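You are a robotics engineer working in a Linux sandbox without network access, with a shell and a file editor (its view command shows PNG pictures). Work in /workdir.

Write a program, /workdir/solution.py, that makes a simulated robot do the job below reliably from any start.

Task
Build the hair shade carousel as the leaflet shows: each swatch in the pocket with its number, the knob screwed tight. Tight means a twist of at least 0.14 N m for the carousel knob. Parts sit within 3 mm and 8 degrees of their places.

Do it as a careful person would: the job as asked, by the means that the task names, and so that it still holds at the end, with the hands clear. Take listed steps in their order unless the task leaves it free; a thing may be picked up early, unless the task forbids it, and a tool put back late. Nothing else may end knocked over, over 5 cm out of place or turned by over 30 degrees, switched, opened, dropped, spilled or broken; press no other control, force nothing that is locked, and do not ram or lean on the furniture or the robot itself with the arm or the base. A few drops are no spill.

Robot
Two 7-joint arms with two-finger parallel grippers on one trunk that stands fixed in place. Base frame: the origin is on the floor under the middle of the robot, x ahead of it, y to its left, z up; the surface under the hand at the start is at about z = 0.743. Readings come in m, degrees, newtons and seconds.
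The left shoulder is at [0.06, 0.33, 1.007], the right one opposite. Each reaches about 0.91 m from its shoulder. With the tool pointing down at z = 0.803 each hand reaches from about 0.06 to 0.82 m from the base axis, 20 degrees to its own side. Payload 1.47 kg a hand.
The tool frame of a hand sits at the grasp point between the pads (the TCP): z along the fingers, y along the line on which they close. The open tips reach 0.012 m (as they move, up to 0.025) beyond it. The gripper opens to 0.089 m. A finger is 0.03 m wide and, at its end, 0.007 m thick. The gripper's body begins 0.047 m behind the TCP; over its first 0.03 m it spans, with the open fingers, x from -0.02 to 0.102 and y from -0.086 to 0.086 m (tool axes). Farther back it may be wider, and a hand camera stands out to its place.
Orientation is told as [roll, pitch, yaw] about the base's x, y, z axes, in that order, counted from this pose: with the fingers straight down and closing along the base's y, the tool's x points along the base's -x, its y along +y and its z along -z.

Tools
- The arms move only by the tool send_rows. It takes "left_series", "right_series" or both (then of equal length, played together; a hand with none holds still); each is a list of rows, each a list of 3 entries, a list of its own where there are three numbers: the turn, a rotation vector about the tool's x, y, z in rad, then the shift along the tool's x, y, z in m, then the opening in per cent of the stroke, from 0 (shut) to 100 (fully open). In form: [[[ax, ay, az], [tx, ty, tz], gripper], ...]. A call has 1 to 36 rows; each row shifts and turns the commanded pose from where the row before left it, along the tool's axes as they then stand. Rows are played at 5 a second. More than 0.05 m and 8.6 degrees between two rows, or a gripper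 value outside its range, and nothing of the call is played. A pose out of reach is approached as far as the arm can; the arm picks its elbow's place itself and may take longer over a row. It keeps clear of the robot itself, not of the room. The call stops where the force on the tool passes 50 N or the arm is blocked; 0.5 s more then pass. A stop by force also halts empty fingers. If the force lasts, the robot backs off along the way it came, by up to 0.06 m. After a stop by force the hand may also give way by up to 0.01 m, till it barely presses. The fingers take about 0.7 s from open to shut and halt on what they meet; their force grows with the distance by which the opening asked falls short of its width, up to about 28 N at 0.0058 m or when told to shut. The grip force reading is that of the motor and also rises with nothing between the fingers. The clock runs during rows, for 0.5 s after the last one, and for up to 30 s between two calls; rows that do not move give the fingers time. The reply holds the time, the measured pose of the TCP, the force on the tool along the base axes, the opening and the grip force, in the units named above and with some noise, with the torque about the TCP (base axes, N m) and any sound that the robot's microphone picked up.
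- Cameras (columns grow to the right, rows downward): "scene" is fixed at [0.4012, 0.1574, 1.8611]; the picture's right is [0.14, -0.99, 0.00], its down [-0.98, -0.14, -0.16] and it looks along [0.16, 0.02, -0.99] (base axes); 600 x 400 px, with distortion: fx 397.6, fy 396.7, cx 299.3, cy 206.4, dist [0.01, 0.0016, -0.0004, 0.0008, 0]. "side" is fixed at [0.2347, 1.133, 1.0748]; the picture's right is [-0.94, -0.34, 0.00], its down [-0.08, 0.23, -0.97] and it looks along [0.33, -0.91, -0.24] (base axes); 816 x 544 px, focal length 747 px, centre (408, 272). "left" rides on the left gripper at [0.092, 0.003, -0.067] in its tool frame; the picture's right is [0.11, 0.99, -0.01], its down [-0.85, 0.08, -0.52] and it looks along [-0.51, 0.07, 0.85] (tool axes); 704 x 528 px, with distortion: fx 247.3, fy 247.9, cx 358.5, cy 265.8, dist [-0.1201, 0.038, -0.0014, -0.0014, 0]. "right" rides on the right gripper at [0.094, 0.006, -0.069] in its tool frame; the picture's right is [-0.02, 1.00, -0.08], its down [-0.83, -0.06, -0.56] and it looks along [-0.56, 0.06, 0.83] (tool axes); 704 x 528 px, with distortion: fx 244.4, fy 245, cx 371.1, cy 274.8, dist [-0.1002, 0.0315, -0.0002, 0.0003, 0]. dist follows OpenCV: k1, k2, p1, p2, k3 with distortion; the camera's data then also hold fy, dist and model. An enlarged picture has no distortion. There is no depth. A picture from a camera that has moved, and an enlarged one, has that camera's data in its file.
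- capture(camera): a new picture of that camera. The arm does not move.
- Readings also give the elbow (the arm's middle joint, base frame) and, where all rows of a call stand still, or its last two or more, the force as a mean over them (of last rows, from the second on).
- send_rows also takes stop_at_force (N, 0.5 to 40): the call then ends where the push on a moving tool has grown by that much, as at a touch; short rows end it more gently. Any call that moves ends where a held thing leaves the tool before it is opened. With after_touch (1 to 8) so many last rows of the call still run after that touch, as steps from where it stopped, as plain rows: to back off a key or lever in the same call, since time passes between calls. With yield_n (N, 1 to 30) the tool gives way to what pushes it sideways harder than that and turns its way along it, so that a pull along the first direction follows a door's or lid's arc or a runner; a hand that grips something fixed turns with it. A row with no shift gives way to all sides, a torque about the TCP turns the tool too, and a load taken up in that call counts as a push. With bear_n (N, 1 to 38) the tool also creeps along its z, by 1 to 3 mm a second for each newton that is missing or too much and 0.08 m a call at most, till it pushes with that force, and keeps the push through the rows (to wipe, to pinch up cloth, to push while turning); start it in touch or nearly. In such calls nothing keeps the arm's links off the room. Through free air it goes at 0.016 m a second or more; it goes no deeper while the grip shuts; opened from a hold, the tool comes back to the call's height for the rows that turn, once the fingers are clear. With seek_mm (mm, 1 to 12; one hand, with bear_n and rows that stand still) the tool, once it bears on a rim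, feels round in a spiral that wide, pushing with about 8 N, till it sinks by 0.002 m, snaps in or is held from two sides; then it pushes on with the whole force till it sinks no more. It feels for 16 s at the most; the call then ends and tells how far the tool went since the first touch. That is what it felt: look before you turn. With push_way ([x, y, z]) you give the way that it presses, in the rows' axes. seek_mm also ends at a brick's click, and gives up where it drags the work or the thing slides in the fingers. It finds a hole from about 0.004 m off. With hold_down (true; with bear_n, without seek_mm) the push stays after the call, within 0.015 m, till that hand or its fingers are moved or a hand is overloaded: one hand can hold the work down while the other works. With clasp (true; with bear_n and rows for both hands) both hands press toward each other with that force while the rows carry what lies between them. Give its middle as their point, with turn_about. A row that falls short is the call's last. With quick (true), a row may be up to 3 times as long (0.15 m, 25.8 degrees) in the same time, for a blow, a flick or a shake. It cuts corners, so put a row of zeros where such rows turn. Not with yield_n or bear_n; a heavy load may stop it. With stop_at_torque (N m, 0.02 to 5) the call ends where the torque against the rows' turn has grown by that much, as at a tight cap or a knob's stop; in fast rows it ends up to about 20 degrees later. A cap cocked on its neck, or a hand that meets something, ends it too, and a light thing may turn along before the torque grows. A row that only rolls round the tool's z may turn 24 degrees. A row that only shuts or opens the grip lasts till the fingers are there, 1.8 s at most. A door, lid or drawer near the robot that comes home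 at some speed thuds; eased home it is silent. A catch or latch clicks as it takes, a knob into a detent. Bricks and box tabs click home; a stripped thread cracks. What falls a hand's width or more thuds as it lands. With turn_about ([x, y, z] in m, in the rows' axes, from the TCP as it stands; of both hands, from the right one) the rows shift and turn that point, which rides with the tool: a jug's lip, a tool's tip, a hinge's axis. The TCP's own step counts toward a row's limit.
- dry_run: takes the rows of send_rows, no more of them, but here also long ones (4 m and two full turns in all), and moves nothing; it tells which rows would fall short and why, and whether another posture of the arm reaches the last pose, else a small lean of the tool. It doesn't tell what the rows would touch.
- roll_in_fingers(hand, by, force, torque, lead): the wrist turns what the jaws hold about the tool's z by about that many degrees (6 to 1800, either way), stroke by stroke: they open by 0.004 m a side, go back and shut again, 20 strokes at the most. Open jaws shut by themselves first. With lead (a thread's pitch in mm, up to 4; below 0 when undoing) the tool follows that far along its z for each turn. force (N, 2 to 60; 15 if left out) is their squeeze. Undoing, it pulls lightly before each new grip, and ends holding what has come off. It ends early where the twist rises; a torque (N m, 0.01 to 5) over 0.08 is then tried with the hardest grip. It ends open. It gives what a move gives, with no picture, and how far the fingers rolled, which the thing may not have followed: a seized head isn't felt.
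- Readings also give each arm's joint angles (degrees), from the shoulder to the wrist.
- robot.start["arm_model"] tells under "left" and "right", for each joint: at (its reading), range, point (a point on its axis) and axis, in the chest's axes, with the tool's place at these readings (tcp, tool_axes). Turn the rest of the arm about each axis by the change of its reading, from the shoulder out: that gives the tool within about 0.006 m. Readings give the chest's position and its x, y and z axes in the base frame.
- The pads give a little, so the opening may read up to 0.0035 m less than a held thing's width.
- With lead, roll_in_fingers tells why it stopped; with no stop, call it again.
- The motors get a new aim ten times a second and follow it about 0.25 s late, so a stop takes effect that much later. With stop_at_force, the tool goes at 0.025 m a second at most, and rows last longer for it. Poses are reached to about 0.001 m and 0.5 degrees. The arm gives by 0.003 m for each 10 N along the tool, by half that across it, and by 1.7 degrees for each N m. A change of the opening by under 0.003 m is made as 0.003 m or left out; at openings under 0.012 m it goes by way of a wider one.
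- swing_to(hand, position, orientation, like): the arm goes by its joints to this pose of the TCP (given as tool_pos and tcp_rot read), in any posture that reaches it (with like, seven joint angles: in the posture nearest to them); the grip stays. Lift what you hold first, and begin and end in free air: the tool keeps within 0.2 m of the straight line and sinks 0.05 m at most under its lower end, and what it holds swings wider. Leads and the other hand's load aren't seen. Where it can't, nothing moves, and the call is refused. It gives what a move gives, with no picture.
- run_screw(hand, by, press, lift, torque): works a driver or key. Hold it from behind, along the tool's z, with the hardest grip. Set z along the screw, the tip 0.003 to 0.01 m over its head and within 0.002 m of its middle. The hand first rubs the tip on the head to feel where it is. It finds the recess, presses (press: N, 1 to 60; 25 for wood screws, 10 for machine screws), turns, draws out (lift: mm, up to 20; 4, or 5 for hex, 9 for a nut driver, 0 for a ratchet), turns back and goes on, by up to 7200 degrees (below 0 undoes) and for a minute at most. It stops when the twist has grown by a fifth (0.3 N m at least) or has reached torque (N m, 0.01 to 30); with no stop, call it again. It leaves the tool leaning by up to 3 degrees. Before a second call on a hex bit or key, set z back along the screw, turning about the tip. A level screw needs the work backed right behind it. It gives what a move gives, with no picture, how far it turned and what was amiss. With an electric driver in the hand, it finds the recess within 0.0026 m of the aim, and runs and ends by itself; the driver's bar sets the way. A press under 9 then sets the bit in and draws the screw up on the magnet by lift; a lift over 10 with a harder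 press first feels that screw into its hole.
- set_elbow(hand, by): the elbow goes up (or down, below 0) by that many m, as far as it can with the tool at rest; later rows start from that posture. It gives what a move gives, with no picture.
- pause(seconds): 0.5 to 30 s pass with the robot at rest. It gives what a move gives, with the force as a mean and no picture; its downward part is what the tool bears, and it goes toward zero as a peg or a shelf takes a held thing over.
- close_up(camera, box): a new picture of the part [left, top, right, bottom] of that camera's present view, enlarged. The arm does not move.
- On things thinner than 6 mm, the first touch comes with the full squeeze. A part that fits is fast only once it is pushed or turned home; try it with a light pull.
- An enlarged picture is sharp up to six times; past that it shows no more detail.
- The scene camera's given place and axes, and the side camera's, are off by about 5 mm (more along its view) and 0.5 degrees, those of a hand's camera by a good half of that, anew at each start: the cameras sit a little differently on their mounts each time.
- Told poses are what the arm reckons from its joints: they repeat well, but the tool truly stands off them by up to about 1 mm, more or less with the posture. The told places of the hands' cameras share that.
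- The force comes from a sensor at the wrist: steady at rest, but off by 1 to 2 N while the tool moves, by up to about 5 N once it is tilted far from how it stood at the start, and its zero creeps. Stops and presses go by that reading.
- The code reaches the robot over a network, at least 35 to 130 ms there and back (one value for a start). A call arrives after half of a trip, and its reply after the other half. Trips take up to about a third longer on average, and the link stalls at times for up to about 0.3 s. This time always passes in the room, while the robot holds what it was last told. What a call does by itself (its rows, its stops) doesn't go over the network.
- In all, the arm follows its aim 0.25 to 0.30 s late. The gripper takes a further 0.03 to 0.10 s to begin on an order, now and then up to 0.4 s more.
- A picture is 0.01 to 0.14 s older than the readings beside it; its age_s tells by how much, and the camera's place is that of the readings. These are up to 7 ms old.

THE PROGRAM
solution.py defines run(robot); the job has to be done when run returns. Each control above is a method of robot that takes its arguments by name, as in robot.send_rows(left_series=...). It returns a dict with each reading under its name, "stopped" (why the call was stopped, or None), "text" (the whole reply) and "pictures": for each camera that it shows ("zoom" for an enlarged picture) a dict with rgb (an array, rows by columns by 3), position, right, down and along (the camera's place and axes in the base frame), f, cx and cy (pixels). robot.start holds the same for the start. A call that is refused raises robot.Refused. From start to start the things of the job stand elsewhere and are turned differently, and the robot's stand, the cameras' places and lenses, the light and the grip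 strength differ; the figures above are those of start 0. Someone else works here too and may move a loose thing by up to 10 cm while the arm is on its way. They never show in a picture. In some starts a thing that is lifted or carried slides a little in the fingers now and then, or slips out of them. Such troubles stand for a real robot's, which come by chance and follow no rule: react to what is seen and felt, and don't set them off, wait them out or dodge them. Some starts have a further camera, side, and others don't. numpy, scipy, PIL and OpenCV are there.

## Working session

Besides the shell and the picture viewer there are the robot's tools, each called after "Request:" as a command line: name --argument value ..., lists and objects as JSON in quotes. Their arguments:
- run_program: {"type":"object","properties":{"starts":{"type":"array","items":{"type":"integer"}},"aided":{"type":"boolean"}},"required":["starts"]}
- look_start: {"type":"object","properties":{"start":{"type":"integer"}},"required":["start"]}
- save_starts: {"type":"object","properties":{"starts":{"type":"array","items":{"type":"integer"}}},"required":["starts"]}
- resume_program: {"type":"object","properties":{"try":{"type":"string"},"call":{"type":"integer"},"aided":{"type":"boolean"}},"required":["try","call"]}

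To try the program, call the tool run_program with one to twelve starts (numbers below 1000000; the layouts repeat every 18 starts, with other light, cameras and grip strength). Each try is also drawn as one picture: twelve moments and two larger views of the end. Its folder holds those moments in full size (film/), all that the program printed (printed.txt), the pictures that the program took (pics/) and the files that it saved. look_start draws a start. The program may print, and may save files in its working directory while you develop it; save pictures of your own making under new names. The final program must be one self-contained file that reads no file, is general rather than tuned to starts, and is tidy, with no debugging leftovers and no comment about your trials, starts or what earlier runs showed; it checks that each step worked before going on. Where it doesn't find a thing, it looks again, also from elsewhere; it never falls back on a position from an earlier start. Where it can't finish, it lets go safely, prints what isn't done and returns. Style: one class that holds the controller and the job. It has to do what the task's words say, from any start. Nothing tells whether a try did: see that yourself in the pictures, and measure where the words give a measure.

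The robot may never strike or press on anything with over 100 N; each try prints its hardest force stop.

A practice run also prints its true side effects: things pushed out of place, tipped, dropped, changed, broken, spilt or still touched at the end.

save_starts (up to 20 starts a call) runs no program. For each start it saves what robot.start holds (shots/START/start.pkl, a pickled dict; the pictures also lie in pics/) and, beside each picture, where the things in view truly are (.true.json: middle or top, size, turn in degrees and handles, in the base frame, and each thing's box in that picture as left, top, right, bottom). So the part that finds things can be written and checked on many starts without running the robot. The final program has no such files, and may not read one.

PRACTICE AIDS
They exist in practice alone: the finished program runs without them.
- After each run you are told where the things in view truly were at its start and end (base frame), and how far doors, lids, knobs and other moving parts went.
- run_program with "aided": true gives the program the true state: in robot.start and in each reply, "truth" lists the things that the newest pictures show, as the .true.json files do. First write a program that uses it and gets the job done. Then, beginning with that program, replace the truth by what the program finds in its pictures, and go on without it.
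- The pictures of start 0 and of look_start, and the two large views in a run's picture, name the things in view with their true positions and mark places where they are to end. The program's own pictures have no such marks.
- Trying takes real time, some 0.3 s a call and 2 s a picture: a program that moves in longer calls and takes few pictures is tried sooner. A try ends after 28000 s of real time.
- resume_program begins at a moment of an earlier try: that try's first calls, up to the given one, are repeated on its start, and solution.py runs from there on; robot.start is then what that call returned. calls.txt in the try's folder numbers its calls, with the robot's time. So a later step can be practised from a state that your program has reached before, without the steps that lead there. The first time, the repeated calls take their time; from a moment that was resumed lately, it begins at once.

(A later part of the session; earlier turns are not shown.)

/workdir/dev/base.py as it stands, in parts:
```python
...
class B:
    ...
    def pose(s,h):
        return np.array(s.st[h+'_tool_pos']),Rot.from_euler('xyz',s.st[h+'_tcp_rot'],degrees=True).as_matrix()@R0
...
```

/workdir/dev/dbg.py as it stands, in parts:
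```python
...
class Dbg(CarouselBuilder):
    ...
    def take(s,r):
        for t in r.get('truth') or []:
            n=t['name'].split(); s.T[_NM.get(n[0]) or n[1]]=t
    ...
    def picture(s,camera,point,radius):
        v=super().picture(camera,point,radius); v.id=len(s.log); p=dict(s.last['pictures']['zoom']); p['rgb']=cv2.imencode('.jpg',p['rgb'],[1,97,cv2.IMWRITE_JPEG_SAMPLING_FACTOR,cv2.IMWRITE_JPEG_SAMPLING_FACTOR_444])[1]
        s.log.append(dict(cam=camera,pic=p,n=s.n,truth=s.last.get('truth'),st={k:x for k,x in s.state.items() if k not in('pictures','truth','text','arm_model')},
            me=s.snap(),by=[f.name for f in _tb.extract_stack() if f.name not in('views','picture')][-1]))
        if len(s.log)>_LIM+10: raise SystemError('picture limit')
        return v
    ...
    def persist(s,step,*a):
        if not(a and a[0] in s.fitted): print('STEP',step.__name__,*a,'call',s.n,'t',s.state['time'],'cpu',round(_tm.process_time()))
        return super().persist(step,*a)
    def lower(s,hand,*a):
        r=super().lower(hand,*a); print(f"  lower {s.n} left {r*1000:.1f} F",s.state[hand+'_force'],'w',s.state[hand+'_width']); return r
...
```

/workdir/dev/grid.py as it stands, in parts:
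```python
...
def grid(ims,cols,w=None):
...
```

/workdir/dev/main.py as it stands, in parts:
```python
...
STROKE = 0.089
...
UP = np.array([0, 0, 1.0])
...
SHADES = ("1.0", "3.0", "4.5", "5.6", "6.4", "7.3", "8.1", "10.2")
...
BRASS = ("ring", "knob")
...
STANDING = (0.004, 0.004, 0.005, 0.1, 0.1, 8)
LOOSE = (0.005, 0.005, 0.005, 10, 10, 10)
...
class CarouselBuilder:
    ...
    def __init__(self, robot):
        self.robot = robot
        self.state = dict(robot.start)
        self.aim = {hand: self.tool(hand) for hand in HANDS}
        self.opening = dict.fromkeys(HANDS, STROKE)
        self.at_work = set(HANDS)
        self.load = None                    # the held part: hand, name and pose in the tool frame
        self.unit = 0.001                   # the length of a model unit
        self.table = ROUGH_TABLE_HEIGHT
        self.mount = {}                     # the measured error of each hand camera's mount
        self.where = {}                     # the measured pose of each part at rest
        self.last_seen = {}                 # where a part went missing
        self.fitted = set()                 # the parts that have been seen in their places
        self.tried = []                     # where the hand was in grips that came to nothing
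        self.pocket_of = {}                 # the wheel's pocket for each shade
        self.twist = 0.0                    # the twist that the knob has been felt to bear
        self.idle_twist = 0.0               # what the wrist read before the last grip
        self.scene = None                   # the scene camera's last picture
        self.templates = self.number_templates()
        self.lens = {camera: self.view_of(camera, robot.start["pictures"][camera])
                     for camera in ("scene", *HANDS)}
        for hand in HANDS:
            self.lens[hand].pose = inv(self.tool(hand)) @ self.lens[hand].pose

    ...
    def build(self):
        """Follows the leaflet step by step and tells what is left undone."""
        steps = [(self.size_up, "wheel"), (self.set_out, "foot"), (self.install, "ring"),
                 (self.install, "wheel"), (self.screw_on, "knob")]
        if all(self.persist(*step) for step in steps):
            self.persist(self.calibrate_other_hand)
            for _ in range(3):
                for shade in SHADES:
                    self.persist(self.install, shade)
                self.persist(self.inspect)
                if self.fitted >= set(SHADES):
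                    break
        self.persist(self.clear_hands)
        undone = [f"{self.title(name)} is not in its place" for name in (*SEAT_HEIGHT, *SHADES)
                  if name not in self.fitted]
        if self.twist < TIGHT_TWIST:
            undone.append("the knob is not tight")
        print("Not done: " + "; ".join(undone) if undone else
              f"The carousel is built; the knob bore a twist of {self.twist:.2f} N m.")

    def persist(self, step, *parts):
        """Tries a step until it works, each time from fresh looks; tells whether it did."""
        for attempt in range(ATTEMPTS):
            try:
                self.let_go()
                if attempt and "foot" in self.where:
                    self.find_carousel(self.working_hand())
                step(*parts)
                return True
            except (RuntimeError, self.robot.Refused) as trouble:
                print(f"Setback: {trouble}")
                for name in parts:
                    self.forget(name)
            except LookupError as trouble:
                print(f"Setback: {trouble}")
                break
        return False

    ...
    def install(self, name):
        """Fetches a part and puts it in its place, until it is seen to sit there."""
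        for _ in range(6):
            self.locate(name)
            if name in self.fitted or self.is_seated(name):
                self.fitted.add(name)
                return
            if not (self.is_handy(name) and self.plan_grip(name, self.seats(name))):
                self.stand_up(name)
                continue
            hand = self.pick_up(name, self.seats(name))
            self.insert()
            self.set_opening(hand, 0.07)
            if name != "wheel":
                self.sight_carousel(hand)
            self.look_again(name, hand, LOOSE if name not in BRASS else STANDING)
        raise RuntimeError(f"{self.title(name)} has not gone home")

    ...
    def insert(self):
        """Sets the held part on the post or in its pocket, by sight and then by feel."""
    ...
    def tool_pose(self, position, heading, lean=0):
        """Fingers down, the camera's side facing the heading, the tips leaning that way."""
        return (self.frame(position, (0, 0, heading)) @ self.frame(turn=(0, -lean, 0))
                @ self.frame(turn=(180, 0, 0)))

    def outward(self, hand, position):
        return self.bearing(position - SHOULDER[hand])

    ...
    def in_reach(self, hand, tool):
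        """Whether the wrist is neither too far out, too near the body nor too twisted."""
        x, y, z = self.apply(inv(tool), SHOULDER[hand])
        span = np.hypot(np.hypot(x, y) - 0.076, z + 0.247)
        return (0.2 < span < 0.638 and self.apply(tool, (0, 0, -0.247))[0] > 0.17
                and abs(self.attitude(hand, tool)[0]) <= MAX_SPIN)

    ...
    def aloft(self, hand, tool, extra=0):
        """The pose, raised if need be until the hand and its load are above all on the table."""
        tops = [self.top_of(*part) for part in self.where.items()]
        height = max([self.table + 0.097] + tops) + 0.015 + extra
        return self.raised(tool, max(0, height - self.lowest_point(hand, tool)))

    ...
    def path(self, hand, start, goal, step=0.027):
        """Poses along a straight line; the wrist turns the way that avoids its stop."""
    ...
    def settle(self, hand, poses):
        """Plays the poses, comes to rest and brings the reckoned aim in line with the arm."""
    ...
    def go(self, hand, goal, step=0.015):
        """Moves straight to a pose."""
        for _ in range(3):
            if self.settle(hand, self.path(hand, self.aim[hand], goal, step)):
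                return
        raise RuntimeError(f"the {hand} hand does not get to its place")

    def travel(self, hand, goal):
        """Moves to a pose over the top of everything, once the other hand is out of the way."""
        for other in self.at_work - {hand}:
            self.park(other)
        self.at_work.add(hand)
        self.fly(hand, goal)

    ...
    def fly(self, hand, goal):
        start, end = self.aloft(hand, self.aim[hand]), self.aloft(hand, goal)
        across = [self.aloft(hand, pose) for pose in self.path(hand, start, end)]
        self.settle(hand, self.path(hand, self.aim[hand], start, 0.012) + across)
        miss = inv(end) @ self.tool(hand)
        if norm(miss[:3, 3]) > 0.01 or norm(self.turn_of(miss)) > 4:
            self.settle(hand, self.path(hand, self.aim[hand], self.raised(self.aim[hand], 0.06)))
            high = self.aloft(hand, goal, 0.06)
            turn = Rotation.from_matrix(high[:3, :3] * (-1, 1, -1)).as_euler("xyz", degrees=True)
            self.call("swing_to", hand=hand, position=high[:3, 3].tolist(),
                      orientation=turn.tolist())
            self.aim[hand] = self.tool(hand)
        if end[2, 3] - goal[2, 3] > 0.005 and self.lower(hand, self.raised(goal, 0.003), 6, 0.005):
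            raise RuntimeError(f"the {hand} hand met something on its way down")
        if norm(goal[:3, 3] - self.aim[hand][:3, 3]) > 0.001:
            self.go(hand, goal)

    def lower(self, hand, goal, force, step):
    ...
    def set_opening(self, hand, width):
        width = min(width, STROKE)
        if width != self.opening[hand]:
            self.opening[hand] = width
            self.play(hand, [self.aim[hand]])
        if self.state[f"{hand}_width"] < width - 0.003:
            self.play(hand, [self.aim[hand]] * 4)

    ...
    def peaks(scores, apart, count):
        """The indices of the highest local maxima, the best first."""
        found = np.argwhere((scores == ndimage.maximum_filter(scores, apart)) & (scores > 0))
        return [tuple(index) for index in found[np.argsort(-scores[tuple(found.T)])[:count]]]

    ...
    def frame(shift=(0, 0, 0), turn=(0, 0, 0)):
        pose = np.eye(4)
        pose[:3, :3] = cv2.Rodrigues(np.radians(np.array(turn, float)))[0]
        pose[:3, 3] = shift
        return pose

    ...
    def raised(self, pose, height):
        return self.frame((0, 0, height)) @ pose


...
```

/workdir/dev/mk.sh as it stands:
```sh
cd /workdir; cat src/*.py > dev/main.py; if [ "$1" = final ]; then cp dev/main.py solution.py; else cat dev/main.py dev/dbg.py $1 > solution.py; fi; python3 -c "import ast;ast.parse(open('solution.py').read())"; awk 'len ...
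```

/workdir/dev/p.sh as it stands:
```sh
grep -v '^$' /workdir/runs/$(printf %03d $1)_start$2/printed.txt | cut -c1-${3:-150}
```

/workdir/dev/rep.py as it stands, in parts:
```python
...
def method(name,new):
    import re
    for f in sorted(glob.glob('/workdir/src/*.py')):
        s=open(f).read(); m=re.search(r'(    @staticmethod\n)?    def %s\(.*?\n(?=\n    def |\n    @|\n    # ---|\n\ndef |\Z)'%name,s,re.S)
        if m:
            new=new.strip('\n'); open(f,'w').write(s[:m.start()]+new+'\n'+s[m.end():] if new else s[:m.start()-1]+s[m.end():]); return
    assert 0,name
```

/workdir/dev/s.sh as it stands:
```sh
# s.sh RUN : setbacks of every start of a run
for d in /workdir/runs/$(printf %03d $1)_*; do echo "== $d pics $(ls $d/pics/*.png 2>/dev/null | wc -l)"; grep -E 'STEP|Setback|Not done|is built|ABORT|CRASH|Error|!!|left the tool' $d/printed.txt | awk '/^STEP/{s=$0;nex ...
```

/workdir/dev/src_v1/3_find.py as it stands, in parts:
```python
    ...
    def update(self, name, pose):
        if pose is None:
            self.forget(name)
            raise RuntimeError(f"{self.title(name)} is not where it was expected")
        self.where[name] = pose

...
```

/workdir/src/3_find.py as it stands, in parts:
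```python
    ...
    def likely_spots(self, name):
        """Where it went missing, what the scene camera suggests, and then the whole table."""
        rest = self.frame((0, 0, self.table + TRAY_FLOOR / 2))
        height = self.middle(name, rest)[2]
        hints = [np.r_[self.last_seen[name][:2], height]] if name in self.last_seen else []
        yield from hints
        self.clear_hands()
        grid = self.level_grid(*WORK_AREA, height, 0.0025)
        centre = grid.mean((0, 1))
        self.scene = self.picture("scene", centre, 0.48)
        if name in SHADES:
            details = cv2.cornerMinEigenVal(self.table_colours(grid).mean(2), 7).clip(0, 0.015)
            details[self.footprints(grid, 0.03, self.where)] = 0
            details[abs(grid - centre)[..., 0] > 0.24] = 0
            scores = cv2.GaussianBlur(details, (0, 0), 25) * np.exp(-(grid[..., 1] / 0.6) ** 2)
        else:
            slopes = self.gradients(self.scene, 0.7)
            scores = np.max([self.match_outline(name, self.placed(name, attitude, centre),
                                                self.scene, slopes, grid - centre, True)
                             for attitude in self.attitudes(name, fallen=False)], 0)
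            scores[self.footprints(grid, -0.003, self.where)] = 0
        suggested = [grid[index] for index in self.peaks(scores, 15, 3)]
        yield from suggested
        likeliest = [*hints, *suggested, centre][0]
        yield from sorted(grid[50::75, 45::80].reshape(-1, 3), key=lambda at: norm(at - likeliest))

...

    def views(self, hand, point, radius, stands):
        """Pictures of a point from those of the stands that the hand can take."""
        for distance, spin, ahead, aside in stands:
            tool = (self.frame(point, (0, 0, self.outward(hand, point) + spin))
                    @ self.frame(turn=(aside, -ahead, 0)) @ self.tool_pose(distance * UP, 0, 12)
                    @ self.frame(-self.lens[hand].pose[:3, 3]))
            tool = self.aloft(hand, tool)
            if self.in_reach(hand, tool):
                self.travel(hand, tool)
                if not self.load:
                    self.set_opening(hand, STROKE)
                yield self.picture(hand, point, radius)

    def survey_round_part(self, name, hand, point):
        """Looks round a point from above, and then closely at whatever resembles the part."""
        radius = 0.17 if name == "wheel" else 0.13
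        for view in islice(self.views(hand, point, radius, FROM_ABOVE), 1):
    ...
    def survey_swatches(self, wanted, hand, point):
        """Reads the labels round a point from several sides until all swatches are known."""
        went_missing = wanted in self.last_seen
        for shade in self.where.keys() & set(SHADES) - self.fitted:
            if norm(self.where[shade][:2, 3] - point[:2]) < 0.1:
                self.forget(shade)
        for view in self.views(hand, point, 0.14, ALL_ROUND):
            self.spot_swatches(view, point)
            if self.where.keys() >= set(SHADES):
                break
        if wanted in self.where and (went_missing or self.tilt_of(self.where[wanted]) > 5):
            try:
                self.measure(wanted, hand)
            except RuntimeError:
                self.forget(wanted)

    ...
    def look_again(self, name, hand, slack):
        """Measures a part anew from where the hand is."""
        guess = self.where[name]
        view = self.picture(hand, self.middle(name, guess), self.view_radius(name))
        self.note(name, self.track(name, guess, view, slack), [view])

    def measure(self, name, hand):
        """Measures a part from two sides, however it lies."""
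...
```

```bash
cd /workdir && python3 - <<'E'
import sys; sys.path.insert(0,'dev'); from rep import *
rep("""            self.look_again(name, hand, LOOSE if name not in BRASS else STANDING)
""","""            if name in BRASS:
                self.measure(name, hand)
            else:
                self.look_again(name, hand, LOOSE)
""")
method('views','''
    def views(self, hand, point, radius, stands):
        """Pictures of a point from those of the stands that the hand can take."""
        for distance, spin, ahead, aside in stands:
            slant = (self.frame(point, (0, 0, self.outward(hand, point) + spin))
                     @ self.frame(turn=(aside, -ahead, 0)))
            for roll in (0, 50, -50, 100, -100):
                tool = self.aloft(hand, slant @ self.tool_pose(distance * UP, roll, 12)
                                  @ self.frame(-self.lens[hand].pose[:3, 3]))
                if self.in_reach(hand, tool):
                    self.travel(hand, tool)
                    if not self.load:
                        self.set_opening(hand, STROKE)
                    yield self.picture(hand, point, radius)
                    break
''')
rep("""        if end[2, 3] - goal[2, 3] > 0.005 and self.lower(hand, self.raised(goal, 0.003), 6, 0.005):
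            raise RuntimeError(f"the {hand} hand met something on its way down")
        if norm(goal[:3, 3] - self.aim[hand][:3, 3]) > 0.001:
            self.go(hand, goal)
""","""        if end[2, 3] - goal[2, 3] > 0.004:
            if self.lower(hand, self.raised(goal, 0.003), 6, 0.005):
                raise RuntimeError(f"the {hand} hand met something on its way down")
            self.go(hand, goal)
""")
rep("""                      orientation=turn.tolist())
            self.aim[hand] = self.tool(hand)
""","""                      orientation=turn.tolist())
            self.aim[hand] = self.tool(hand)
            self.settle(hand, self.path(hand, self.aim[hand], end))
""")
rep("""        suggested = [grid[index] for index in self.peaks(scores, 15, 3)]
""","""        suggested = [grid[index] for index in self.peaks(scores, 15, 3)
                     if scores[index] > 0.7 * scores.max()]
""")
rep("""            if norm(self.where[shade][:2, 3] - point[:2]) < 0.1:
""","""            if went_missing and norm(self.where[shade][:2, 3] - point[:2]) < 0.1:
""")
rep("""                for shade in SHADES:
                    self.persist(self.install, shade)
""","""                for step, shade in product((self.locate, self.install), SHADES):
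                    if shade not in self.given_up:
                        self.persist(step, shade)
""")
rep("""                print(f"Setback: {trouble}")
                break
""","""                print(f"Setback: {trouble}")
                self.given_up.update(parts)
                break
""")
rep("""        self.fitted = set()  ""","""        self.given_up = set()               # the parts that no search has found
        self.fitted = set()  """)
E
sed -i "s/if not(a and a\[0\] in s.fitted): print/if not(a and (a[0] in s.fitted or step.__name__=='locate' and a[0] in s.where)): print/" dev/dbg.py
sh dev/mk.sh
```

```text
1598 dev/main.py
```

Request:
run_program --starts '[7,8,10,11,12,13,14,15,16,17]' --aided true

```text
start 7: the program ran to its end; ended at 1140 s after 460 calls; force stops 0; side effects: none; picture: runs/019_start7/film.png
truly, at the start (base frame, m): carousel foot middle [0.667, 0.147, 0.782], turned -52.0 degrees; bearing ring middle [0.52, 0.503, 0.749], turned -152.0 degrees; shade wheel middle [0.672, 0.48, 0.761], turned 142.0 degrees; black hair swatch middle [0.658, -0.061, 0.787], turned -99.0 degrees; brown hair swatch middle [0.574, -0.166, 0.787], turned -77.0 degrees; purple hair swatch middle [0.78, -0.121, 0.787], turned 101.0 degrees; red hair swatch middle [0.567, -0.023, 0.787], turned 100.0 degrees; orange hair swatch middle [0.793, -0.177, 0.787], turned 75.0 degrees; gold hair swatch middle [0.74, -0.053, 0.787], turned -86.0 degrees; beige hair swatch middle [0.662, -0.17, 0.787], turned -79.0 degrees; cream hair swatch middle [0.731, -0.168, 0.787], turned 98.0 degrees; carousel knob middle [0.569, 0.38, 0.755], turned 72.0 degrees; swatch tray middle [0.69, -0.116, 0.749], turned -93.0 degrees
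truly, at the end (base frame, m): carousel foot middle [0.397, 0.127, 0.782], turned -54.0 degrees; bearing ring middle [0.397, 0.126, 0.77], turned 142.0 degrees; shade wheel middle [0.397, 0.126, 0.793], turned 105.0 degrees; black hair swatch middle [0.46, 0.142, 0.825], turned -75.0 degrees; brown hair swatch middle [0.43, 0.183, 0.825], turned -30.0 degrees; purple hair swatch middle [0.38, 0.189, 0.825], turned -165.0 degrees; red hair swatch middle [0.34, 0.159, 0.825], turned 60.0 degrees; orange hair swatch middle [0.333, 0.109, 0.825], turned 105.0 degrees; gold hair swatch middle [0.364, 0.07, 0.825], turned -30.0 degrees; beige hair swatch middle [0.413, 0.063, 0.825], turned 15.0 degrees; cream hair swatch middle [0.453, 0.093, 0.825], turned -121.0 degrees; carousel knob middle [0.397, 0.127, 0.824], turned -73.0 degrees

start 8: the program ran to its end; ended at 1294 s after 504 calls; force stops 0; side effects: none; picture: runs/019_start8/film.png
truly, at the start (base frame, m): carousel foot middle [0.661, 0.29, 0.785], turned 96.0 degrees; bearing ring middle [0.533, 0.625, 0.755], turned 61.0 degrees; shade wheel middle [0.671, 0.689, 0.767], turned -119.0 degrees; black hair swatch middle [0.591, 0.029, 0.79], turned 55.0 degrees; brown hair swatch middle [0.556, 0.094, 0.79], turned 62.0 degrees; purple hair swatch middle [0.552, -0.046, 0.79], turned -115.0 degrees; red hair swatch middle [0.68, 0.019, 0.79], turned -105.0 degrees; orange hair swatch middle [0.71, -0.008, 0.79], turned -131.0 degrees; gold hair swatch middle [0.686, -0.136, 0.79], turned 75.0 degrees; beige hair swatch middle [0.501, 0.008, 0.79], turned 47.0 degrees; cream hair swatch middle [0.629, -0.037, 0.79], turned -109.0 degrees; carousel knob middle [0.585, 0.536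, 0.761], turned -66.0 degrees; swatch tray middle [0.625, -0.01, 0.755], turned -116.0 degrees
truly, at the end (base frame, m): carousel foot middle [0.372, 0.141, 0.785], turned 65.0 degrees; bearing ring middle [0.371, 0.141, 0.774], turned 4.0 degrees; shade wheel middle [0.371, 0.141, 0.795], turned 164.0 degrees; black hair swatch middle [0.388, 0.198, 0.824], turned 164.0 degrees; brown hair swatch middle [0.343, 0.194, 0.824], turned 29.0 degrees; purple hair swatch middle [0.313, 0.158, 0.824], turned -106.0 degrees; red hair swatch middle [0.319, 0.112, 0.824], turned -61.0 degrees; orange hair swatch middle [0.354, 0.083, 0.824], turned -16.0 degrees; gold hair swatch middle [0.4, 0.089, 0.824], turned -151.0 degrees; beige hair swatch middle [0.429, 0.124, 0.824], turned 73.0 degrees; cream hair swatch middle [0.424, 0.17, 0.824], turned -61.0 degrees; carousel knob middle [0.372, 0.141, 0.823], turned -77.0 degrees

start 10: the program ran to its end; ended at 991 s after 428 calls; force stops 0; side effects: none; picture: runs/019_start10/film.png
truly, at the start (base frame, m): carousel foot middle [0.61, 0.131, 0.782], turned 33.0 degrees; bearing ring middle [0.626, 0.594, 0.754], turned 68.0 degrees; shade wheel middle [0.732, 0.532, 0.765], turned 39.0 degrees; black hair swatch middle [0.59, -0.076, 0.787], turned -113.0 degrees; brown hair swatch middle [0.693, -0.142, 0.787], turned -90.0 degrees; purple hair swatch middle [0.513, -0.052, 0.787], turned 90.0 degrees; red hair swatch middle [0.583, -0.173, 0.787], turned -110.0 degrees; orange hair swatch middle [0.539, -0.137, 0.787], turned 76.0 degrees; gold hair swatch middle [0.621, -0.169, 0.787], turned 86.0 degrees; beige hair swatch middle [0.666, -0.092, 0.787], turned 85.0 degrees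; cream hair swatch middle [0.71, -0.219, 0.787], turned -88.0 degrees; carousel knob middle [0.551, 0.496, 0.759], turned 29.0 degrees; swatch tray middle [0.621, -0.131, 0.753], turned -97.0 degrees
truly, at the end (base frame, m): carousel foot middle [0.401, 0.127, 0.782], turned 34.0 degrees; bearing ring middle [0.401, 0.127, 0.771], turned 35.0 degrees; shade wheel middle [0.401, 0.127, 0.792], turned -3.0 degrees; black hair swatch middle [0.398, 0.069, 0.819], turned -3.0 degrees; brown hair swatch middle [0.44, 0.084, 0.819], turned 42.0 degrees; purple hair swatch middle [0.458, 0.124, 0.819], turned 87.0 degrees; red hair swatch middle [0.443, 0.165, 0.819], turned -48.0 degrees; orange hair swatch middle [0.403, 0.184, 0.819], turned 177.0 degrees; gold hair swatch middle [0.362, 0.169, 0.819], turned -138.0 degrees; beige hair swatch middle [0.344, 0.129, 0.819], turned 87.0 degrees; cream hair swatch middle [0.359, 0.088, 0.819], turned -48.0 degrees; carousel knob middle [0.401, 0.127, 0.819], turned -29.0 degrees

start 11: the program ran to its end; ended at 1185 s after 496 calls; force stops 0; side effects: none; picture: runs/019_start11/film.png
truly, at the start (base frame, m): carousel foot middle [0.664, 0.099, 0.777], turned -38.0 degrees; bearing ring middle [0.594, 0.479, 0.747], turned 24.0 degrees; shade wheel middle [0.714, 0.415, 0.759], turned 137.0 degrees; black hair swatch middle [0.722, -0.159, 0.782], turned -91.0 degrees; brown hair swatch middle [0.678, -0.122, 0.782], turned 77.0 degrees; purple hair swatch middle [0.605, -0.164, 0.782], turned -89.0 degrees; red hair swatch middle [0.556, -0.189, 0.782], turned 88.0 degrees; orange hair swatch middle [0.727, -0.275, 0.782], turned -100.0 degrees; gold hair swatch middle [0.588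, -0.217, 0.782], turned 68.0 degrees; beige hair swatch middle [0.668, -0.219, 0.782], turned 87.0 degrees; cream hair swatch middle [0.529, -0.091, 0.782], turned -106.0 degrees; carousel knob middle [0.542, 0.387, 0.753], turned -42.0 degrees; carousel tray middle [0.665, 0.415, 0.744], turned -103.0 degrees; swatch tray middle [0.642, -0.17, 0.747], turned -93.0 degrees; shade carousel leaflet middle [0.953, 0.094, 0.87], turned -96.0 degrees
truly, at the end (base frame, m): carousel foot middle [0.403, 0.124, 0.777], turned -38.0 degrees; bearing ring middle [0.403, 0.124, 0.766], turned -44.0 degrees; shade wheel middle [0.403, 0.123, 0.787], turned 105.0 degrees; black hair swatch middle [0.461, 0.139, 0.817], turned -75.0 degrees; brown hair swatch middle [0.434, 0.176, 0.817], turned 150.0 degrees; purple hair swatch middle [0.387, 0.182, 0.817], turned 15.0 degrees; red hair swatch middle [0.349, 0.155, 0.817], turned 60.0 degrees; orange hair swatch middle [0.344, 0.108, 0.817], turned -75.0 degrees; gold hair swatch middle [0.373, 0.071, 0.817], turned 150.0 degrees; beige hair swatch middle [0.419, 0.065, 0.817], turned -165.0 degrees; cream hair swatch middle [0.455, 0.093, 0.817], turned -120.0 degrees; carousel knob middle [0.403, 0.124, 0.816], turned 123.0 degrees

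start 12: the program ran to its end; ended at 1055 s after 437 calls; force stops 0; side effects: none; picture: runs/019_start12/film.png
truly, at the start (base frame, m): carousel foot middle [0.661, 0.324, 0.788], turned 44.0 degrees; bearing ring middle [0.554, 0.683, 0.756], turned -3.0 degrees; shade wheel middle [0.69, 0.614, 0.768], turned -43.0 degrees; black hair swatch middle [0.653, -0.112, 0.794], turned 62.0 degrees; brown hair swatch middle [0.666, -0.021, 0.794], turned -115.0 degrees; purple hair swatch middle [0.618, -0.08, 0.794], turned 61.0 degrees; red hair swatch middle [0.542, -0.095, 0.794], turned 72.0 degrees; orange hair swatch middle [0.565, -0.171, 0.794], turned 63.0 degrees; gold hair swatch middle [0.7, -0.194, 0.794], turned -113.0 degrees; beige hair swatch middle [0.741, -0.094, 0.794], turned -105.0 degrees; cream hair swatch middle [0.548, 0.033, 0.794], turned -110.0 degrees; carousel knob middle [0.539, 0.618, 0.762], turned -82.0 degrees; swatch tray middle [0.638, -0.094, 0.755], turned -105.0 degrees
truly, at the end (base frame, m): carousel foot middle [0.384, 0.135, 0.788], turned 14.0 degrees; bearing ring middle [0.384, 0.135, 0.776], turned -64.0 degrees; shade wheel middle [0.384, 0.135, 0.8], turned -107.0 degrees; black hair swatch middle [0.321, 0.153, 0.831], turned 73.0 degrees; brown hair swatch middle [0.326, 0.104, 0.831], turned -62.0 degrees; purple hair swatch middle [0.365, 0.072, 0.831], turned 163.0 degrees; red hair swatch middle [0.415, 0.077, 0.831], turned 28.0 degrees; orange hair swatch middle [0.446, 0.116, 0.831], turned 73.0 degrees; gold hair swatch middle [0.442, 0.166, 0.831], turned -61.0 degrees; beige hair swatch middle [0.403, 0.197, 0.831], turned -17.0 degrees; cream hair swatch middle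 [0.353, 0.192, 0.831], turned -152.0 degrees; carousel knob middle [0.384, 0.135, 0.83], turned -77.0 degrees

start 13: the program ran to its end; ended at 1025 s after 429 calls; force stops 0; side effects: none; picture: runs/019_start13/film.png
truly, at the start (base frame, m): carousel foot middle [0.595, 0.255, 0.775], turned 130.0 degrees; bearing ring middle [0.451, 0.591, 0.742], turned 88.0 degrees; shade wheel middle [0.612, 0.555, 0.755], turned 156.0 degrees; black hair swatch middle [0.781, -0.1, 0.781], turned -95.0 degrees; brown hair swatch middle [0.684, 0.051, 0.781], turned -75.0 degrees; purple hair swatch middle [0.547, 0.014, 0.781], turned 92.0 degrees; red hair swatch middle [0.622, -0.018, 0.781], turned 97.0 degrees; orange hair swatch middle [0.721, -0.01, 0.781], turned -82.0 degrees; gold hair swatch middle [0.674, -0.049, 0.781], turned -90.0 degrees; beige hair swatch middle [0.552, -0.093, 0.781], turned 100.0 degrees; cream hair swatch middle [0.627, -0.159, 0.781], turned 90.0 degrees; carousel knob middle [0.483, 0.459, 0.748], turned 174.0 degrees; swatch tray middle [0.652, -0.049, 0.742], turned -80.0 degrees; carousel tray middle [0.575, 0.547, 0.738], turned -79.0 degrees
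truly, at the end (base frame, m): carousel foot middle [0.379, 0.146, 0.775], turned 101.0 degrees; bearing ring middle [0.379, 0.146, 0.763], turned 24.0 degrees; shade wheel middle [0.379, 0.145, 0.787], turned 106.0 degrees; black hair swatch middle [0.442, 0.163, 0.818], turned -74.0 degrees; brown hair swatch middle [0.411, 0.203, 0.818], turned -29.0 degrees; purple hair swatch middle [0.361, 0.209, 0.818], turned -164.0 degrees; red hair swatch middle [0.322, 0.178, 0.818], turned 61.0 degrees; orange hair swatch middle [0.316, 0.128, 0.818], turned -74.0 degrees; gold hair swatch middle [0.347, 0.088, 0.818], turned -29.0 degrees; beige hair swatch middle [0.397, 0.082, 0.818], turned -164.0 degrees; cream hair swatch middle [0.436, 0.113, 0.818], turned 61.0 degrees; carousel knob middle [0.379, 0.146, 0.818], turned 162.0 degrees; carousel tray middle [0.575, 0.547, 0.738], turned -79.0 degrees

start 14: the program ran to its end; ended at 956 s after 411 calls; force stops 0; side effects: none; picture: runs/019_start14/film.png
truly, at the start (base frame, m): carousel foot middle [0.715, 0.116, 0.787], turned 93.0 degrees; bearing ring middle [0.564, 0.402, 0.755], turned 67.0 degrees; shade wheel middle [0.723, 0.375, 0.767], turned -20.0 degrees; black hair swatch middle [0.645, -0.163, 0.792], turned -94.0 degrees; brown hair swatch middle [0.832, -0.353, 0.792], turned -110.0 degrees; purple hair swatch middle [0.76, -0.175, 0.792], turned -105.0 degrees; red hair swatch middle [0.62, -0.252, 0.792], turned 84.0 degrees; orange hair swatch middle [0.687, -0.327, 0.792], turned 72.0 degrees; gold hair swatch middle [0.82, -0.216, 0.792], turned 74.0 degrees; beige hair swatch middle [0.706, -0.244, 0.792], turned 68.0 degrees; cream hair swatch middle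 [0.752, -0.278, 0.792], turned -102.0 degrees; carousel knob middle [0.61, 0.29, 0.761], turned 172.0 degrees; swatch tray middle [0.742, -0.246, 0.755], turned -94.0 degrees
truly, at the end (base frame, m): carousel foot middle [0.434, 0.121, 0.787], turned 92.0 degrees; bearing ring middle [0.434, 0.121, 0.775], turned 46.0 degrees; shade wheel middle [0.435, 0.121, 0.798], turned -44.0 degrees; black hair swatch middle [0.391, 0.075, 0.829], turned -43.0 degrees; brown hair swatch middle [0.436, 0.058, 0.829], turned 2.0 degrees; purple hair swatch middle [0.481, 0.078, 0.829], turned 47.0 degrees; red hair swatch middle [0.498, 0.123, 0.829], turned 92.0 degrees; orange hair swatch middle [0.478, 0.168, 0.829], turned 136.0 degrees; gold hair swatch middle [0.433, 0.185, 0.829], turned -178.0 degrees; beige hair swatch middle [0.389, 0.165, 0.829], turned -133.0 degrees; cream hair swatch middle [0.371, 0.12, 0.829], turned -88.0 degrees; carousel knob middle [0.434, 0.121, 0.828], turned -79.0 degrees

start 15: the program ran to its end; ended at 1068 s after 435 calls; force stops 0; side effects: none; picture: runs/019_start15/film.png
truly, at the start (base frame, m): carousel foot middle [0.654, 0.055, 0.784], turned 1.0 degrees; bearing ring middle [0.582, 0.398, 0.754], turned -11.0 degrees; shade wheel middle [0.703, 0.318, 0.766], turned -18.0 degrees; black hair swatch middle [0.512, -0.296, 0.789], turned -104.0 degrees; brown hair swatch middle [0.543, -0.169, 0.789], turned 56.0 degrees; purple hair swatch middle [0.584, -0.246, 0.789], turned 59.0 degrees; red hair swatch middle [0.556, -0.336, 0.789], turned -125.0 degrees; orange hair swatch middle [0.691, -0.354, 0.789], turned -108.0 degrees; gold hair swatch middle [0.7, -0.295, 0.789], turned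 63.0 degrees; beige hair swatch middle [0.628, -0.334, 0.789], turned -120.0 degrees; cream hair swatch middle [0.668, -0.191, 0.789], turned 67.0 degrees; carousel knob middle [0.535, 0.31, 0.76], turned -144.0 degrees; swatch tray middle [0.624, -0.28, 0.754], turned -107.0 degrees; carousel tray middle [0.662, 0.34, 0.751], turned -98.0 degrees
truly, at the end (base frame, m): carousel foot middle [0.408, 0.126, 0.784], turned 1.0 degrees; bearing ring middle [0.408, 0.126, 0.773], turned -42.0 degrees; shade wheel middle [0.408, 0.125, 0.795], turned -46.0 degrees; black hair swatch middle [0.365, 0.084, 0.824], turned -46.0 degrees; brown hair swatch middle [0.407, 0.065, 0.824], turned 179.0 degrees; purple hair swatch middle [0.451, 0.082, 0.824], turned -136.0 degrees; red hair swatch middle [0.469, 0.125, 0.824], turned -91.0 degrees; orange hair swatch middle [0.452, 0.167, 0.824], turned -46.0 degrees; gold hair swatch middle [0.41, 0.186, 0.824], turned 179.0 degrees; beige hair swatch middle [0.366, 0.169, 0.824], turned 44.0 degrees; cream hair swatch middle [0.348, 0.126, 0.824], turned 89.0 degrees; carousel knob middle [0.408, 0.126, 0.823], turned 140.0 degrees

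start 16: the program ran to its end; ended at 1677 s after 494 calls; force stops 0; side effects: none; picture: runs/019_start16/film.png
truly, at the start (base frame, m): carousel foot middle [0.726, 0.227, 0.788], turned -100.0 degrees; bearing ring middle [0.623, 0.656, 0.757], turned 64.0 degrees; shade wheel middle [0.764, 0.577, 0.769], turned -29.0 degrees; black hair swatch middle [0.75, -0.099, 0.793], turned -79.0 degrees; brown hair swatch middle [0.688, -0.036, 0.793], turned -91.0 degrees; purple hair swatch middle [0.634, -0.216, 0.793], turned -107.0 degrees; red hair swatch middle [0.64, -0.093, 0.793], turned -92.0 degrees; orange hair swatch middle [0.715, -0.123, 0.793], turned 77.0 degrees; gold hair swatch middle [0.556, -0.045, 0.793], turned 78.0 degrees; beige hair swatch middle [0.573, -0.14, 0.793], turned 88.0 degrees; cream hair swatch middle [0.753, -0.203, 0.793], turned 84.0 degrees; carousel knob middle [0.602, 0.552, 0.763], turned -67.0 degrees
truly, at the end (base frame, m): carousel foot middle [0.435, 0.129, 0.788], turned -130.0 degrees; bearing ring middle [0.435, 0.13, 0.776], turned 13.0 degrees; shade wheel middle [0.435, 0.129, 0.798], turned -73.0 degrees; black hair swatch middle [0.376, 0.111, 0.828], turned -73.0 degrees; brown hair swatch middle [0.406, 0.075, 0.828], turned -28.0 degrees; purple hair swatch middle [0.453, 0.07, 0.828], turned 17.0 degrees; red hair swatch middle [0.489, 0.1, 0.828], turned -118.0 degrees; orange hair swatch middle [0.494, 0.147, 0.828], turned 107.0 degrees; gold hair swatch middle [0.464, 0.183, 0.828], turned 152.0 degrees; beige hair swatch middle [0.417, 0.188, 0.828], turned -163.0 degrees; cream hair swatch middle [0.381, 0.158, 0.828], turned 62.0 degrees; carousel knob middle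 [0.435, 0.129, 0.827], turned -128.0 degrees

start 17: the program ran to its end; ended at 1067 s after 445 calls; force stops 0; side effects: none; picture: runs/019_start17/film.png
truly, at the start (base frame, m): carousel foot middle [0.63, 0.191, 0.789], turned -138.0 degrees; bearing ring middle [0.48, 0.559, 0.756], turned 12.0 degrees; shade wheel middle [0.643, 0.561, 0.768], turned -48.0 degrees; black hair swatch middle [0.62, -0.234, 0.794], turned -87.0 degrees; brown hair swatch middle [0.563, -0.149, 0.794], turned 86.0 degrees; purple hair swatch middle [0.554, -0.035, 0.794], turned 77.0 degrees; red hair swatch middle [0.677, -0.08, 0.794], turned 99.0 degrees; orange hair swatch middle [0.684, -0.186, 0.794], turned -98.0 degrees; gold hair swatch middle [0.758, -0.252, 0.794], turned 90.0 degrees; beige hair swatch middle [0.759, -0.143, 0.794], turned 82.0 degrees; cream hair swatch middle [0.623, -0.123, 0.794], turned 82.0 degrees; carousel knob middle [0.507, 0.457, 0.762], turned 93.0 degrees; swatch tray middle [0.656, -0.155, 0.756], turned -98.0 degrees
truly, at the end (base frame, m): carousel foot middle [0.41, 0.121, 0.789], turned -168.0 degrees; bearing ring middle [0.409, 0.122, 0.777], turned -48.0 degrees; shade wheel middle [0.41, 0.122, 0.8], turned -104.0 degrees; black hair swatch middle [0.346, 0.138, 0.832], turned -104.0 degrees; brown hair swatch middle [0.354, 0.088, 0.832], turned 121.0 degrees; purple hair swatch middle [0.394, 0.058, 0.832], turned 166.0 degrees; red hair swatch middle [0.444, 0.065, 0.832], turned -149.0 degrees; orange hair swatch middle [0.473, 0.105, 0.832], turned -105.0 degrees; gold hair swatch middle [0.467, 0.155, 0.832], turned 121.0 degrees; beige hair swatch middle [0.426, 0.185, 0.832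], turned 166.0 degrees; cream hair swatch middle [0.376, 0.178, 0.832], turned -149.0 degrees; carousel knob middle [0.41, 0.121, 0.831], turned 29.0 degrees
```

```bash
cd /workdir; cp -r src dev/src_v2; sh dev/s.sh 19 170; grep -H SLID runs/019*/printed.txt | cut -c10-
```

```text
== /workdir/runs/019_start10 pics 101
STEP clear_hands call 427 t 983.5 cpu 125
The carousel is built; the knob bore a twist of 0.27 N m.
== /workdir/runs/019_start11 pics 120
STEP locate 5.6 call 305 t 774.7 cpu 120
  !! 310 right hand out of reach, approached as far as the arm can row 12 (row 12: the arm would meet the robot's body; short by 0.007 m and 2.0 degrees)
STEP install 1.0 call 311 t 798.5 cpu 132
  !! 313 right hand out of reach, approached as far as the arm can row 12 (row 12: joint 7 at its end (1 is at the shoulder); short by 0.014 m and 2.0 degrees)
  !! 314 right hand out of reach, approached as far as the arm can row 2 (row 2: joint 6, 7 at its end (1 is at the shoulder); short by 0.021 m and 0.0 degrees)
STEP clear_hands call 495 t 1178.8 cpu 158
The carousel is built; the knob bore a twist of 0.31 N m.
== /workdir/runs/019_start12 pics 108
STEP install wheel call 82 t 203.7 cpu 50
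  stop 93 stopped in row 6 (left hand): the held thing left the tool; the commanded pose is now the 
Setback: the wheel slipped out of the fingers
STEP clear_hands call 436 t 1048.7 cpu 156
The carousel is built; the knob bore a twist of 0.46 N m.
== /workdir/runs/019_start13 pics 104
STEP install 1.0 call 235 t 602.1 cpu 97
  !! 237 right hand out of reach, approached as far as the arm can row 8 (row 8: joint 7 at its end (1 is at the shoulder); short by 0.015 m and 2.0 degrees)
  !! 238 right hand out of reach, approached as far as the arm can row 1 (row 1: joint 7 at its end (1 is at the shoulder); short by 0.007 m and 0.0 degrees)
STEP clear_hands call 428 t 1017.2 cpu 126
The carousel is built; the knob bore a twist of 0.24 N m.
== /workdir/runs/019_start14 pics 101
STEP clear_hands call 410 t 947.9 cpu 121
The carousel is built; the knob bore a twist of 0.24 N m.
== /workdir/runs/019_start15 pics 108
STEP size_up wheel call 0 t 0.0 cpu 1
  !! 2 right hand out of reach, approached as far as the arm can row 8 (row 8: the arm would meet the robot's body; short by 0.011 m and 4.0 degrees)
STEP clear_hands call 434 t 1060.2 cpu 159
The carousel is built; the knob bore a twist of 0.24 N m.
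== /workdir/runs/019_start16 pics 129
STEP install ring call 89 t 762.3 cpu 954
  stop 108 stopped in row 6 (left hand): the held thing left the tool; the commanded pose is now the 
Setback: the ring slipped out of the fingers
  !! 128 heard thud
  stop 128 stopped in row 21 (left hand): the held thing left the tool; the commanded pose is now the
Setback: the ring slipped out of the fingers
STEP clear_hands call 493 t 1669.1 cpu 1034
The carousel is built; the knob bore a twist of 0.24 N m.
== /workdir/runs/019_start17 pics 114
STEP clear_hands call 444 t 1059.6 cpu 196
The carousel is built; the knob bore a twist of 0.24 N m.
== /workdir/runs/019_start7 pics 109
STEP clear_hands call 459 t 1132.3 cpu 139
The carousel is built; the knob bore a twist of 0.24 N m.
== /workdir/runs/019_start8 pics 135
STEP install 1.0 call 245 t 670.6 cpu 129
  !! 255 right hand out of reach, approached as far as the arm can row 13 (row 13: joint 1 at its end (1 is at the shoulder); short by 0.018 m and 7.0 degrees)
  !! 256 right hand out of reach, approached as far as the arm can row 1 (row 1: joint 1 at its end (1 is at the shoulder); short by 0.014 m and 0.0 degrees)
Setback: it found no way there; nothing moved
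STEP clear_hands call 503 t 1286.2 cpu 241
The carousel is built; the knob bore a twist of 0.24 N m.
start10/printed.txt:  SLID knob [ 0.1 -2.8 -0.2] [-0.  -0.  -0.2]
start11/printed.txt:  SLID ring [ 0.4 -0.1  2.6] [ 0.  -5.1  2.1]
start12/printed.txt:  SLID 6.4 [ 0.1  0.1 -4.9] [ 0.1 -0.1 -0.3]
start16/printed.txt:  SLID 5.6 [-0.1  0.6 -3.6] [ 1.4  1.  -0.2]
start7/printed.txt:  SLID 5.6 [-0.4 -0.1 -4.1] [ 0.1 -0.1  0.1]
start7/printed.txt:  SLID 6.4 [ 1.4 -0.4 -4. ] [0.1 0.1 0.1]
start8/printed.txt:  SLID 1.0 [-0.2  0.7 -4.5] [0.6 0.1 0. ]
```

```bash
cd /workdir && sh dev/p.sh 19 16 130 | sed -n '1,/STEP install wheel/p' | grep -v lower; echo; sh dev/p.sh 19 12 130 | sed -n '/STEP install wheel/,/STEP screw/p'| grep -v lower; for s in 8 17; do sh dev/p.sh 19 $s | grep STEP | cut -c6- | tr '\n' ';'; echo; done
```

```text
STEP size_up wheel call 0 t 0.0 cpu 1
  fit wheel v[20, 21, 22, 23, 24, 25] calibrate q0.84 [764.4 576.2 752.1] tilt 0.2 ERR [ 0.5 -0.9  0. ] ttilt 0
  fit wheel v[20, 21, 22, 23, 24, 25] calibrate q0.84 [764.4 576.2 752.1] tilt 0.2 ERR [ 0.5 -0.9  0. ] ttilt 0
  cal left 0.9968 [0.198, 0.198, 0.034] [ 2.1  1.9 -5.5] [-0.12, 0.14, 0.21] [5, 6, 7, 0, 1, 2, 3, 4]
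STEP set_out foot call 58 t 698.2 cpu 949
  fit foot v[28, 29] best0 q0.97 [726.3 226.4 748.2] tilt 0.1 ERR [ 0.3 -0.7  0.3] ttilt 0
  plan foot left spin 0 lean 0 [ 0.   0.  57.8]
  fit foot v[30] look_again q0.98 [726.9 226.9 748.9] tilt 0.1 ERR [ 0.9 -0.1  1. ] ttilt 0
  fit foot v[31] sight_load q0.82 [440.8 124.8 768.9] tilt 0.1 ERR [ 0.9 -1.3  1. ] ttilt 1
  fit foot v[32, 33] best0 q0.94 [439.8 125.  747.9] tilt 0.2 ERR [-0.2 -1.1  0. ] ttilt 0
STEP install ring call 89 t 762.3 cpu 954
  fit ring v[36, 37] best0 q1.00 [623.3 654.7 751.3] tilt 0.0 ERR [ 0.3 -1.3 -0.6] ttilt 0
  plan ring left spin 0 lean 0 [ 0.   0.  25.9]
  fit ring v[38] look_again q0.98 [623.6 655.7 752.7] tilt 0.0 ERR [ 0.6 -0.3  0.9] ttilt 0
  stop 108 stopped in row 6 (left hand): the held thing left the tool; the commanded pose is now the 
Setback: the ring slipped out of the fingers
  fit foot v[39] find_carousel q0.99 [439.6 125.  748.2] tilt 0.1 ERR [-0.4 -1.   0.3] ttilt 0
  fit ring v[41, 42] best0 q1.00 [621.8 654.8 752.2] tilt 0.0 ERR [ 0.8 -1.2  0.3] ttilt 0
  plan ring left spin 0 lean 0 [ 0.   0.  25.9]
  fit ring v[43] look_again q0.99 [622.1 656.  753.2] tilt 0.0 ERR [ 1.1 -0.   1.3] ttilt 0
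  !! 128 heard thud
  stop 128 stopped in row 21 (left hand): the held thing left the tool; the commanded pose is now the
Setback: the ring slipped out of the fingers
  fit foot v[44] find_carousel q0.98 [439.7 125.2 748.1] tilt 0.0 ERR [-0.3 -0.8  0.3] ttilt 0
  fit ring v[46, 47] best0 q1.00 [540.6 421.7 747.6] tilt 0.0 ERR [ 0.6 -1.3 -0.2] ttilt 0
  plan ring left spin 0 lean 0 [ 0.   0.  25.9]
  fit ring v[48] look_again q1.00 [540.7 422.3 748.8] tilt 0.0 ERR [ 0.7 -0.7  1. ] ttilt 0
  fit ring v[49] sight_load q0.97 [440.  126.1 859.3] tilt 3.0 ERR [ 0.2 -0.9  1.4] ttilt 0
  fit foot v[50] sight_carousel q0.94 [440.1 125.  748.7] tilt 0.1 ERR [ 0.2 -1.   0.9] ttilt 0
  fit foot v[51] sight_carousel q0.88 [435.  128.7 748.7] tilt 0.1 ERR [ 0.  -1.4  0.8] ttilt 0
  fit ring v[52, 53] best0 q0.95 [434.2 128.9 774.1] tilt 0.0 ERR [-0.8 -1.1  3.3] ttilt 0
STEP install wheel call 165 t 930.1 cpu 964

STEP install wheel call 82 t 203.7 cpu 50
  plan wheel left spin 0 lean 0 [ 0.  -0.  36.9]
  fit wheel v[26] look_again q0.91 [689.8 614.4 750.2] tilt 0.1 ERR [-0.2  0.4  0.1] ttilt 0
  stop 93 stopped in row 6 (left hand): the held thing left the tool; the commanded pose is now the 
Setback: the wheel slipped out of the fingers
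  fit foot v[27] find_carousel q0.98 [384.1 134.9 746.1] tilt 0.1 ERR [ 0.1 -0.1  0.6] ttilt 0
  fit wheel v[29, 30] best0 q0.87 [688.3 613.9 750.5] tilt 0.0 ERR [0.3 0.9 0.4] ttilt 0
  fit wheel v[29, 30] best1 q0.87 [688.3 613.9 750.5] tilt 0.0 ERR [0.3 0.9 0.4] ttilt 0
  plan wheel left spin 0 lean 0 [ 0.  -0.  36.9]
  fit wheel v[31] look_again q0.91 [688.4 614.1 750. ] tilt 0.1 ERR [ 0.4  1.1 -0. ] ttilt 0
  fit wheel v[32] sight_load q0.83 [383.3 135.6 856.5] tilt 0.3 ERR [ 0.2 -0.3 -0.5] ttilt 0
  fit wheel v[33] look_again q0.89 [384.  135.1 781.5] tilt 0.2 ERR [-0.1  0.2 -0.6] ttilt 0
STEP screw_on knob call 122 t 302.9 cpu 72
size_up wheel call 0 t 0.0 cpu 1;set_out foot call 17 t 71.5 cpu 50;install ring call 47 t 134.6 cpu 57;install wheel call 88 t 230.8 cpu 67;screw_on knob call 109 t 279.3 cpu 70;calibrate_other_hand call 214 t 566.3 cpu 95;locate 1.0 call 229 t 601.7 cpu 98;locate 6.4 call 239 t 644.5 cpu 119;install 1.0 call 245 t 670.6 cpu 129;install 3.0 call 330 t 922.3 cpu 216;install 4.5 call 364 t 994.0 cpu 220;install 5.6 call 385 t 1034.3 cpu 223;install 6.4 call 406 t 1075.4 cpu 226;install 7.3 call 427 t 1117.5 cpu 228;install 8.1 call 449 t 1167.6 cpu 231;install 10.2 call 471 t 1217.8 cpu 235;inspect call 493 t 1266.7 cpu 238;clear_hands call 503 t 1286.2 cpu 241;
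size_up wheel call 0 t 0.0 cpu 1;set_out foot call 33 t 134.1 cpu 104;install ring call 64 t 196.5 cpu 110;install wheel call 99 t 276.0 cpu 116;screw_on knob call 120 t 320.4 cpu 118;calibrate_other_hand call 224 t 591.6 cpu 144;locate 1.0 call 239 t 626.7 cpu 148;install 1.0 call 249 t 672.5 cpu 170;install 3.0 call 270 t 711.6 cpu 172;install 4.5 call 300 t 784.0 cpu 176;install 5.6 call 323 t 825.4 cpu 179;install 6.4 call 344 t 865.0 cpu 182;install 7.3 call 365 t 905.7 cpu 185;install 8.1 call 386 t 947.5 cpu 187;install 10.2 call 415 t 1003.1 cpu 191;inspect call 436 t 1044.3 cpu 194;clear_hands call 444 t 1059.6 cpu 196;
```

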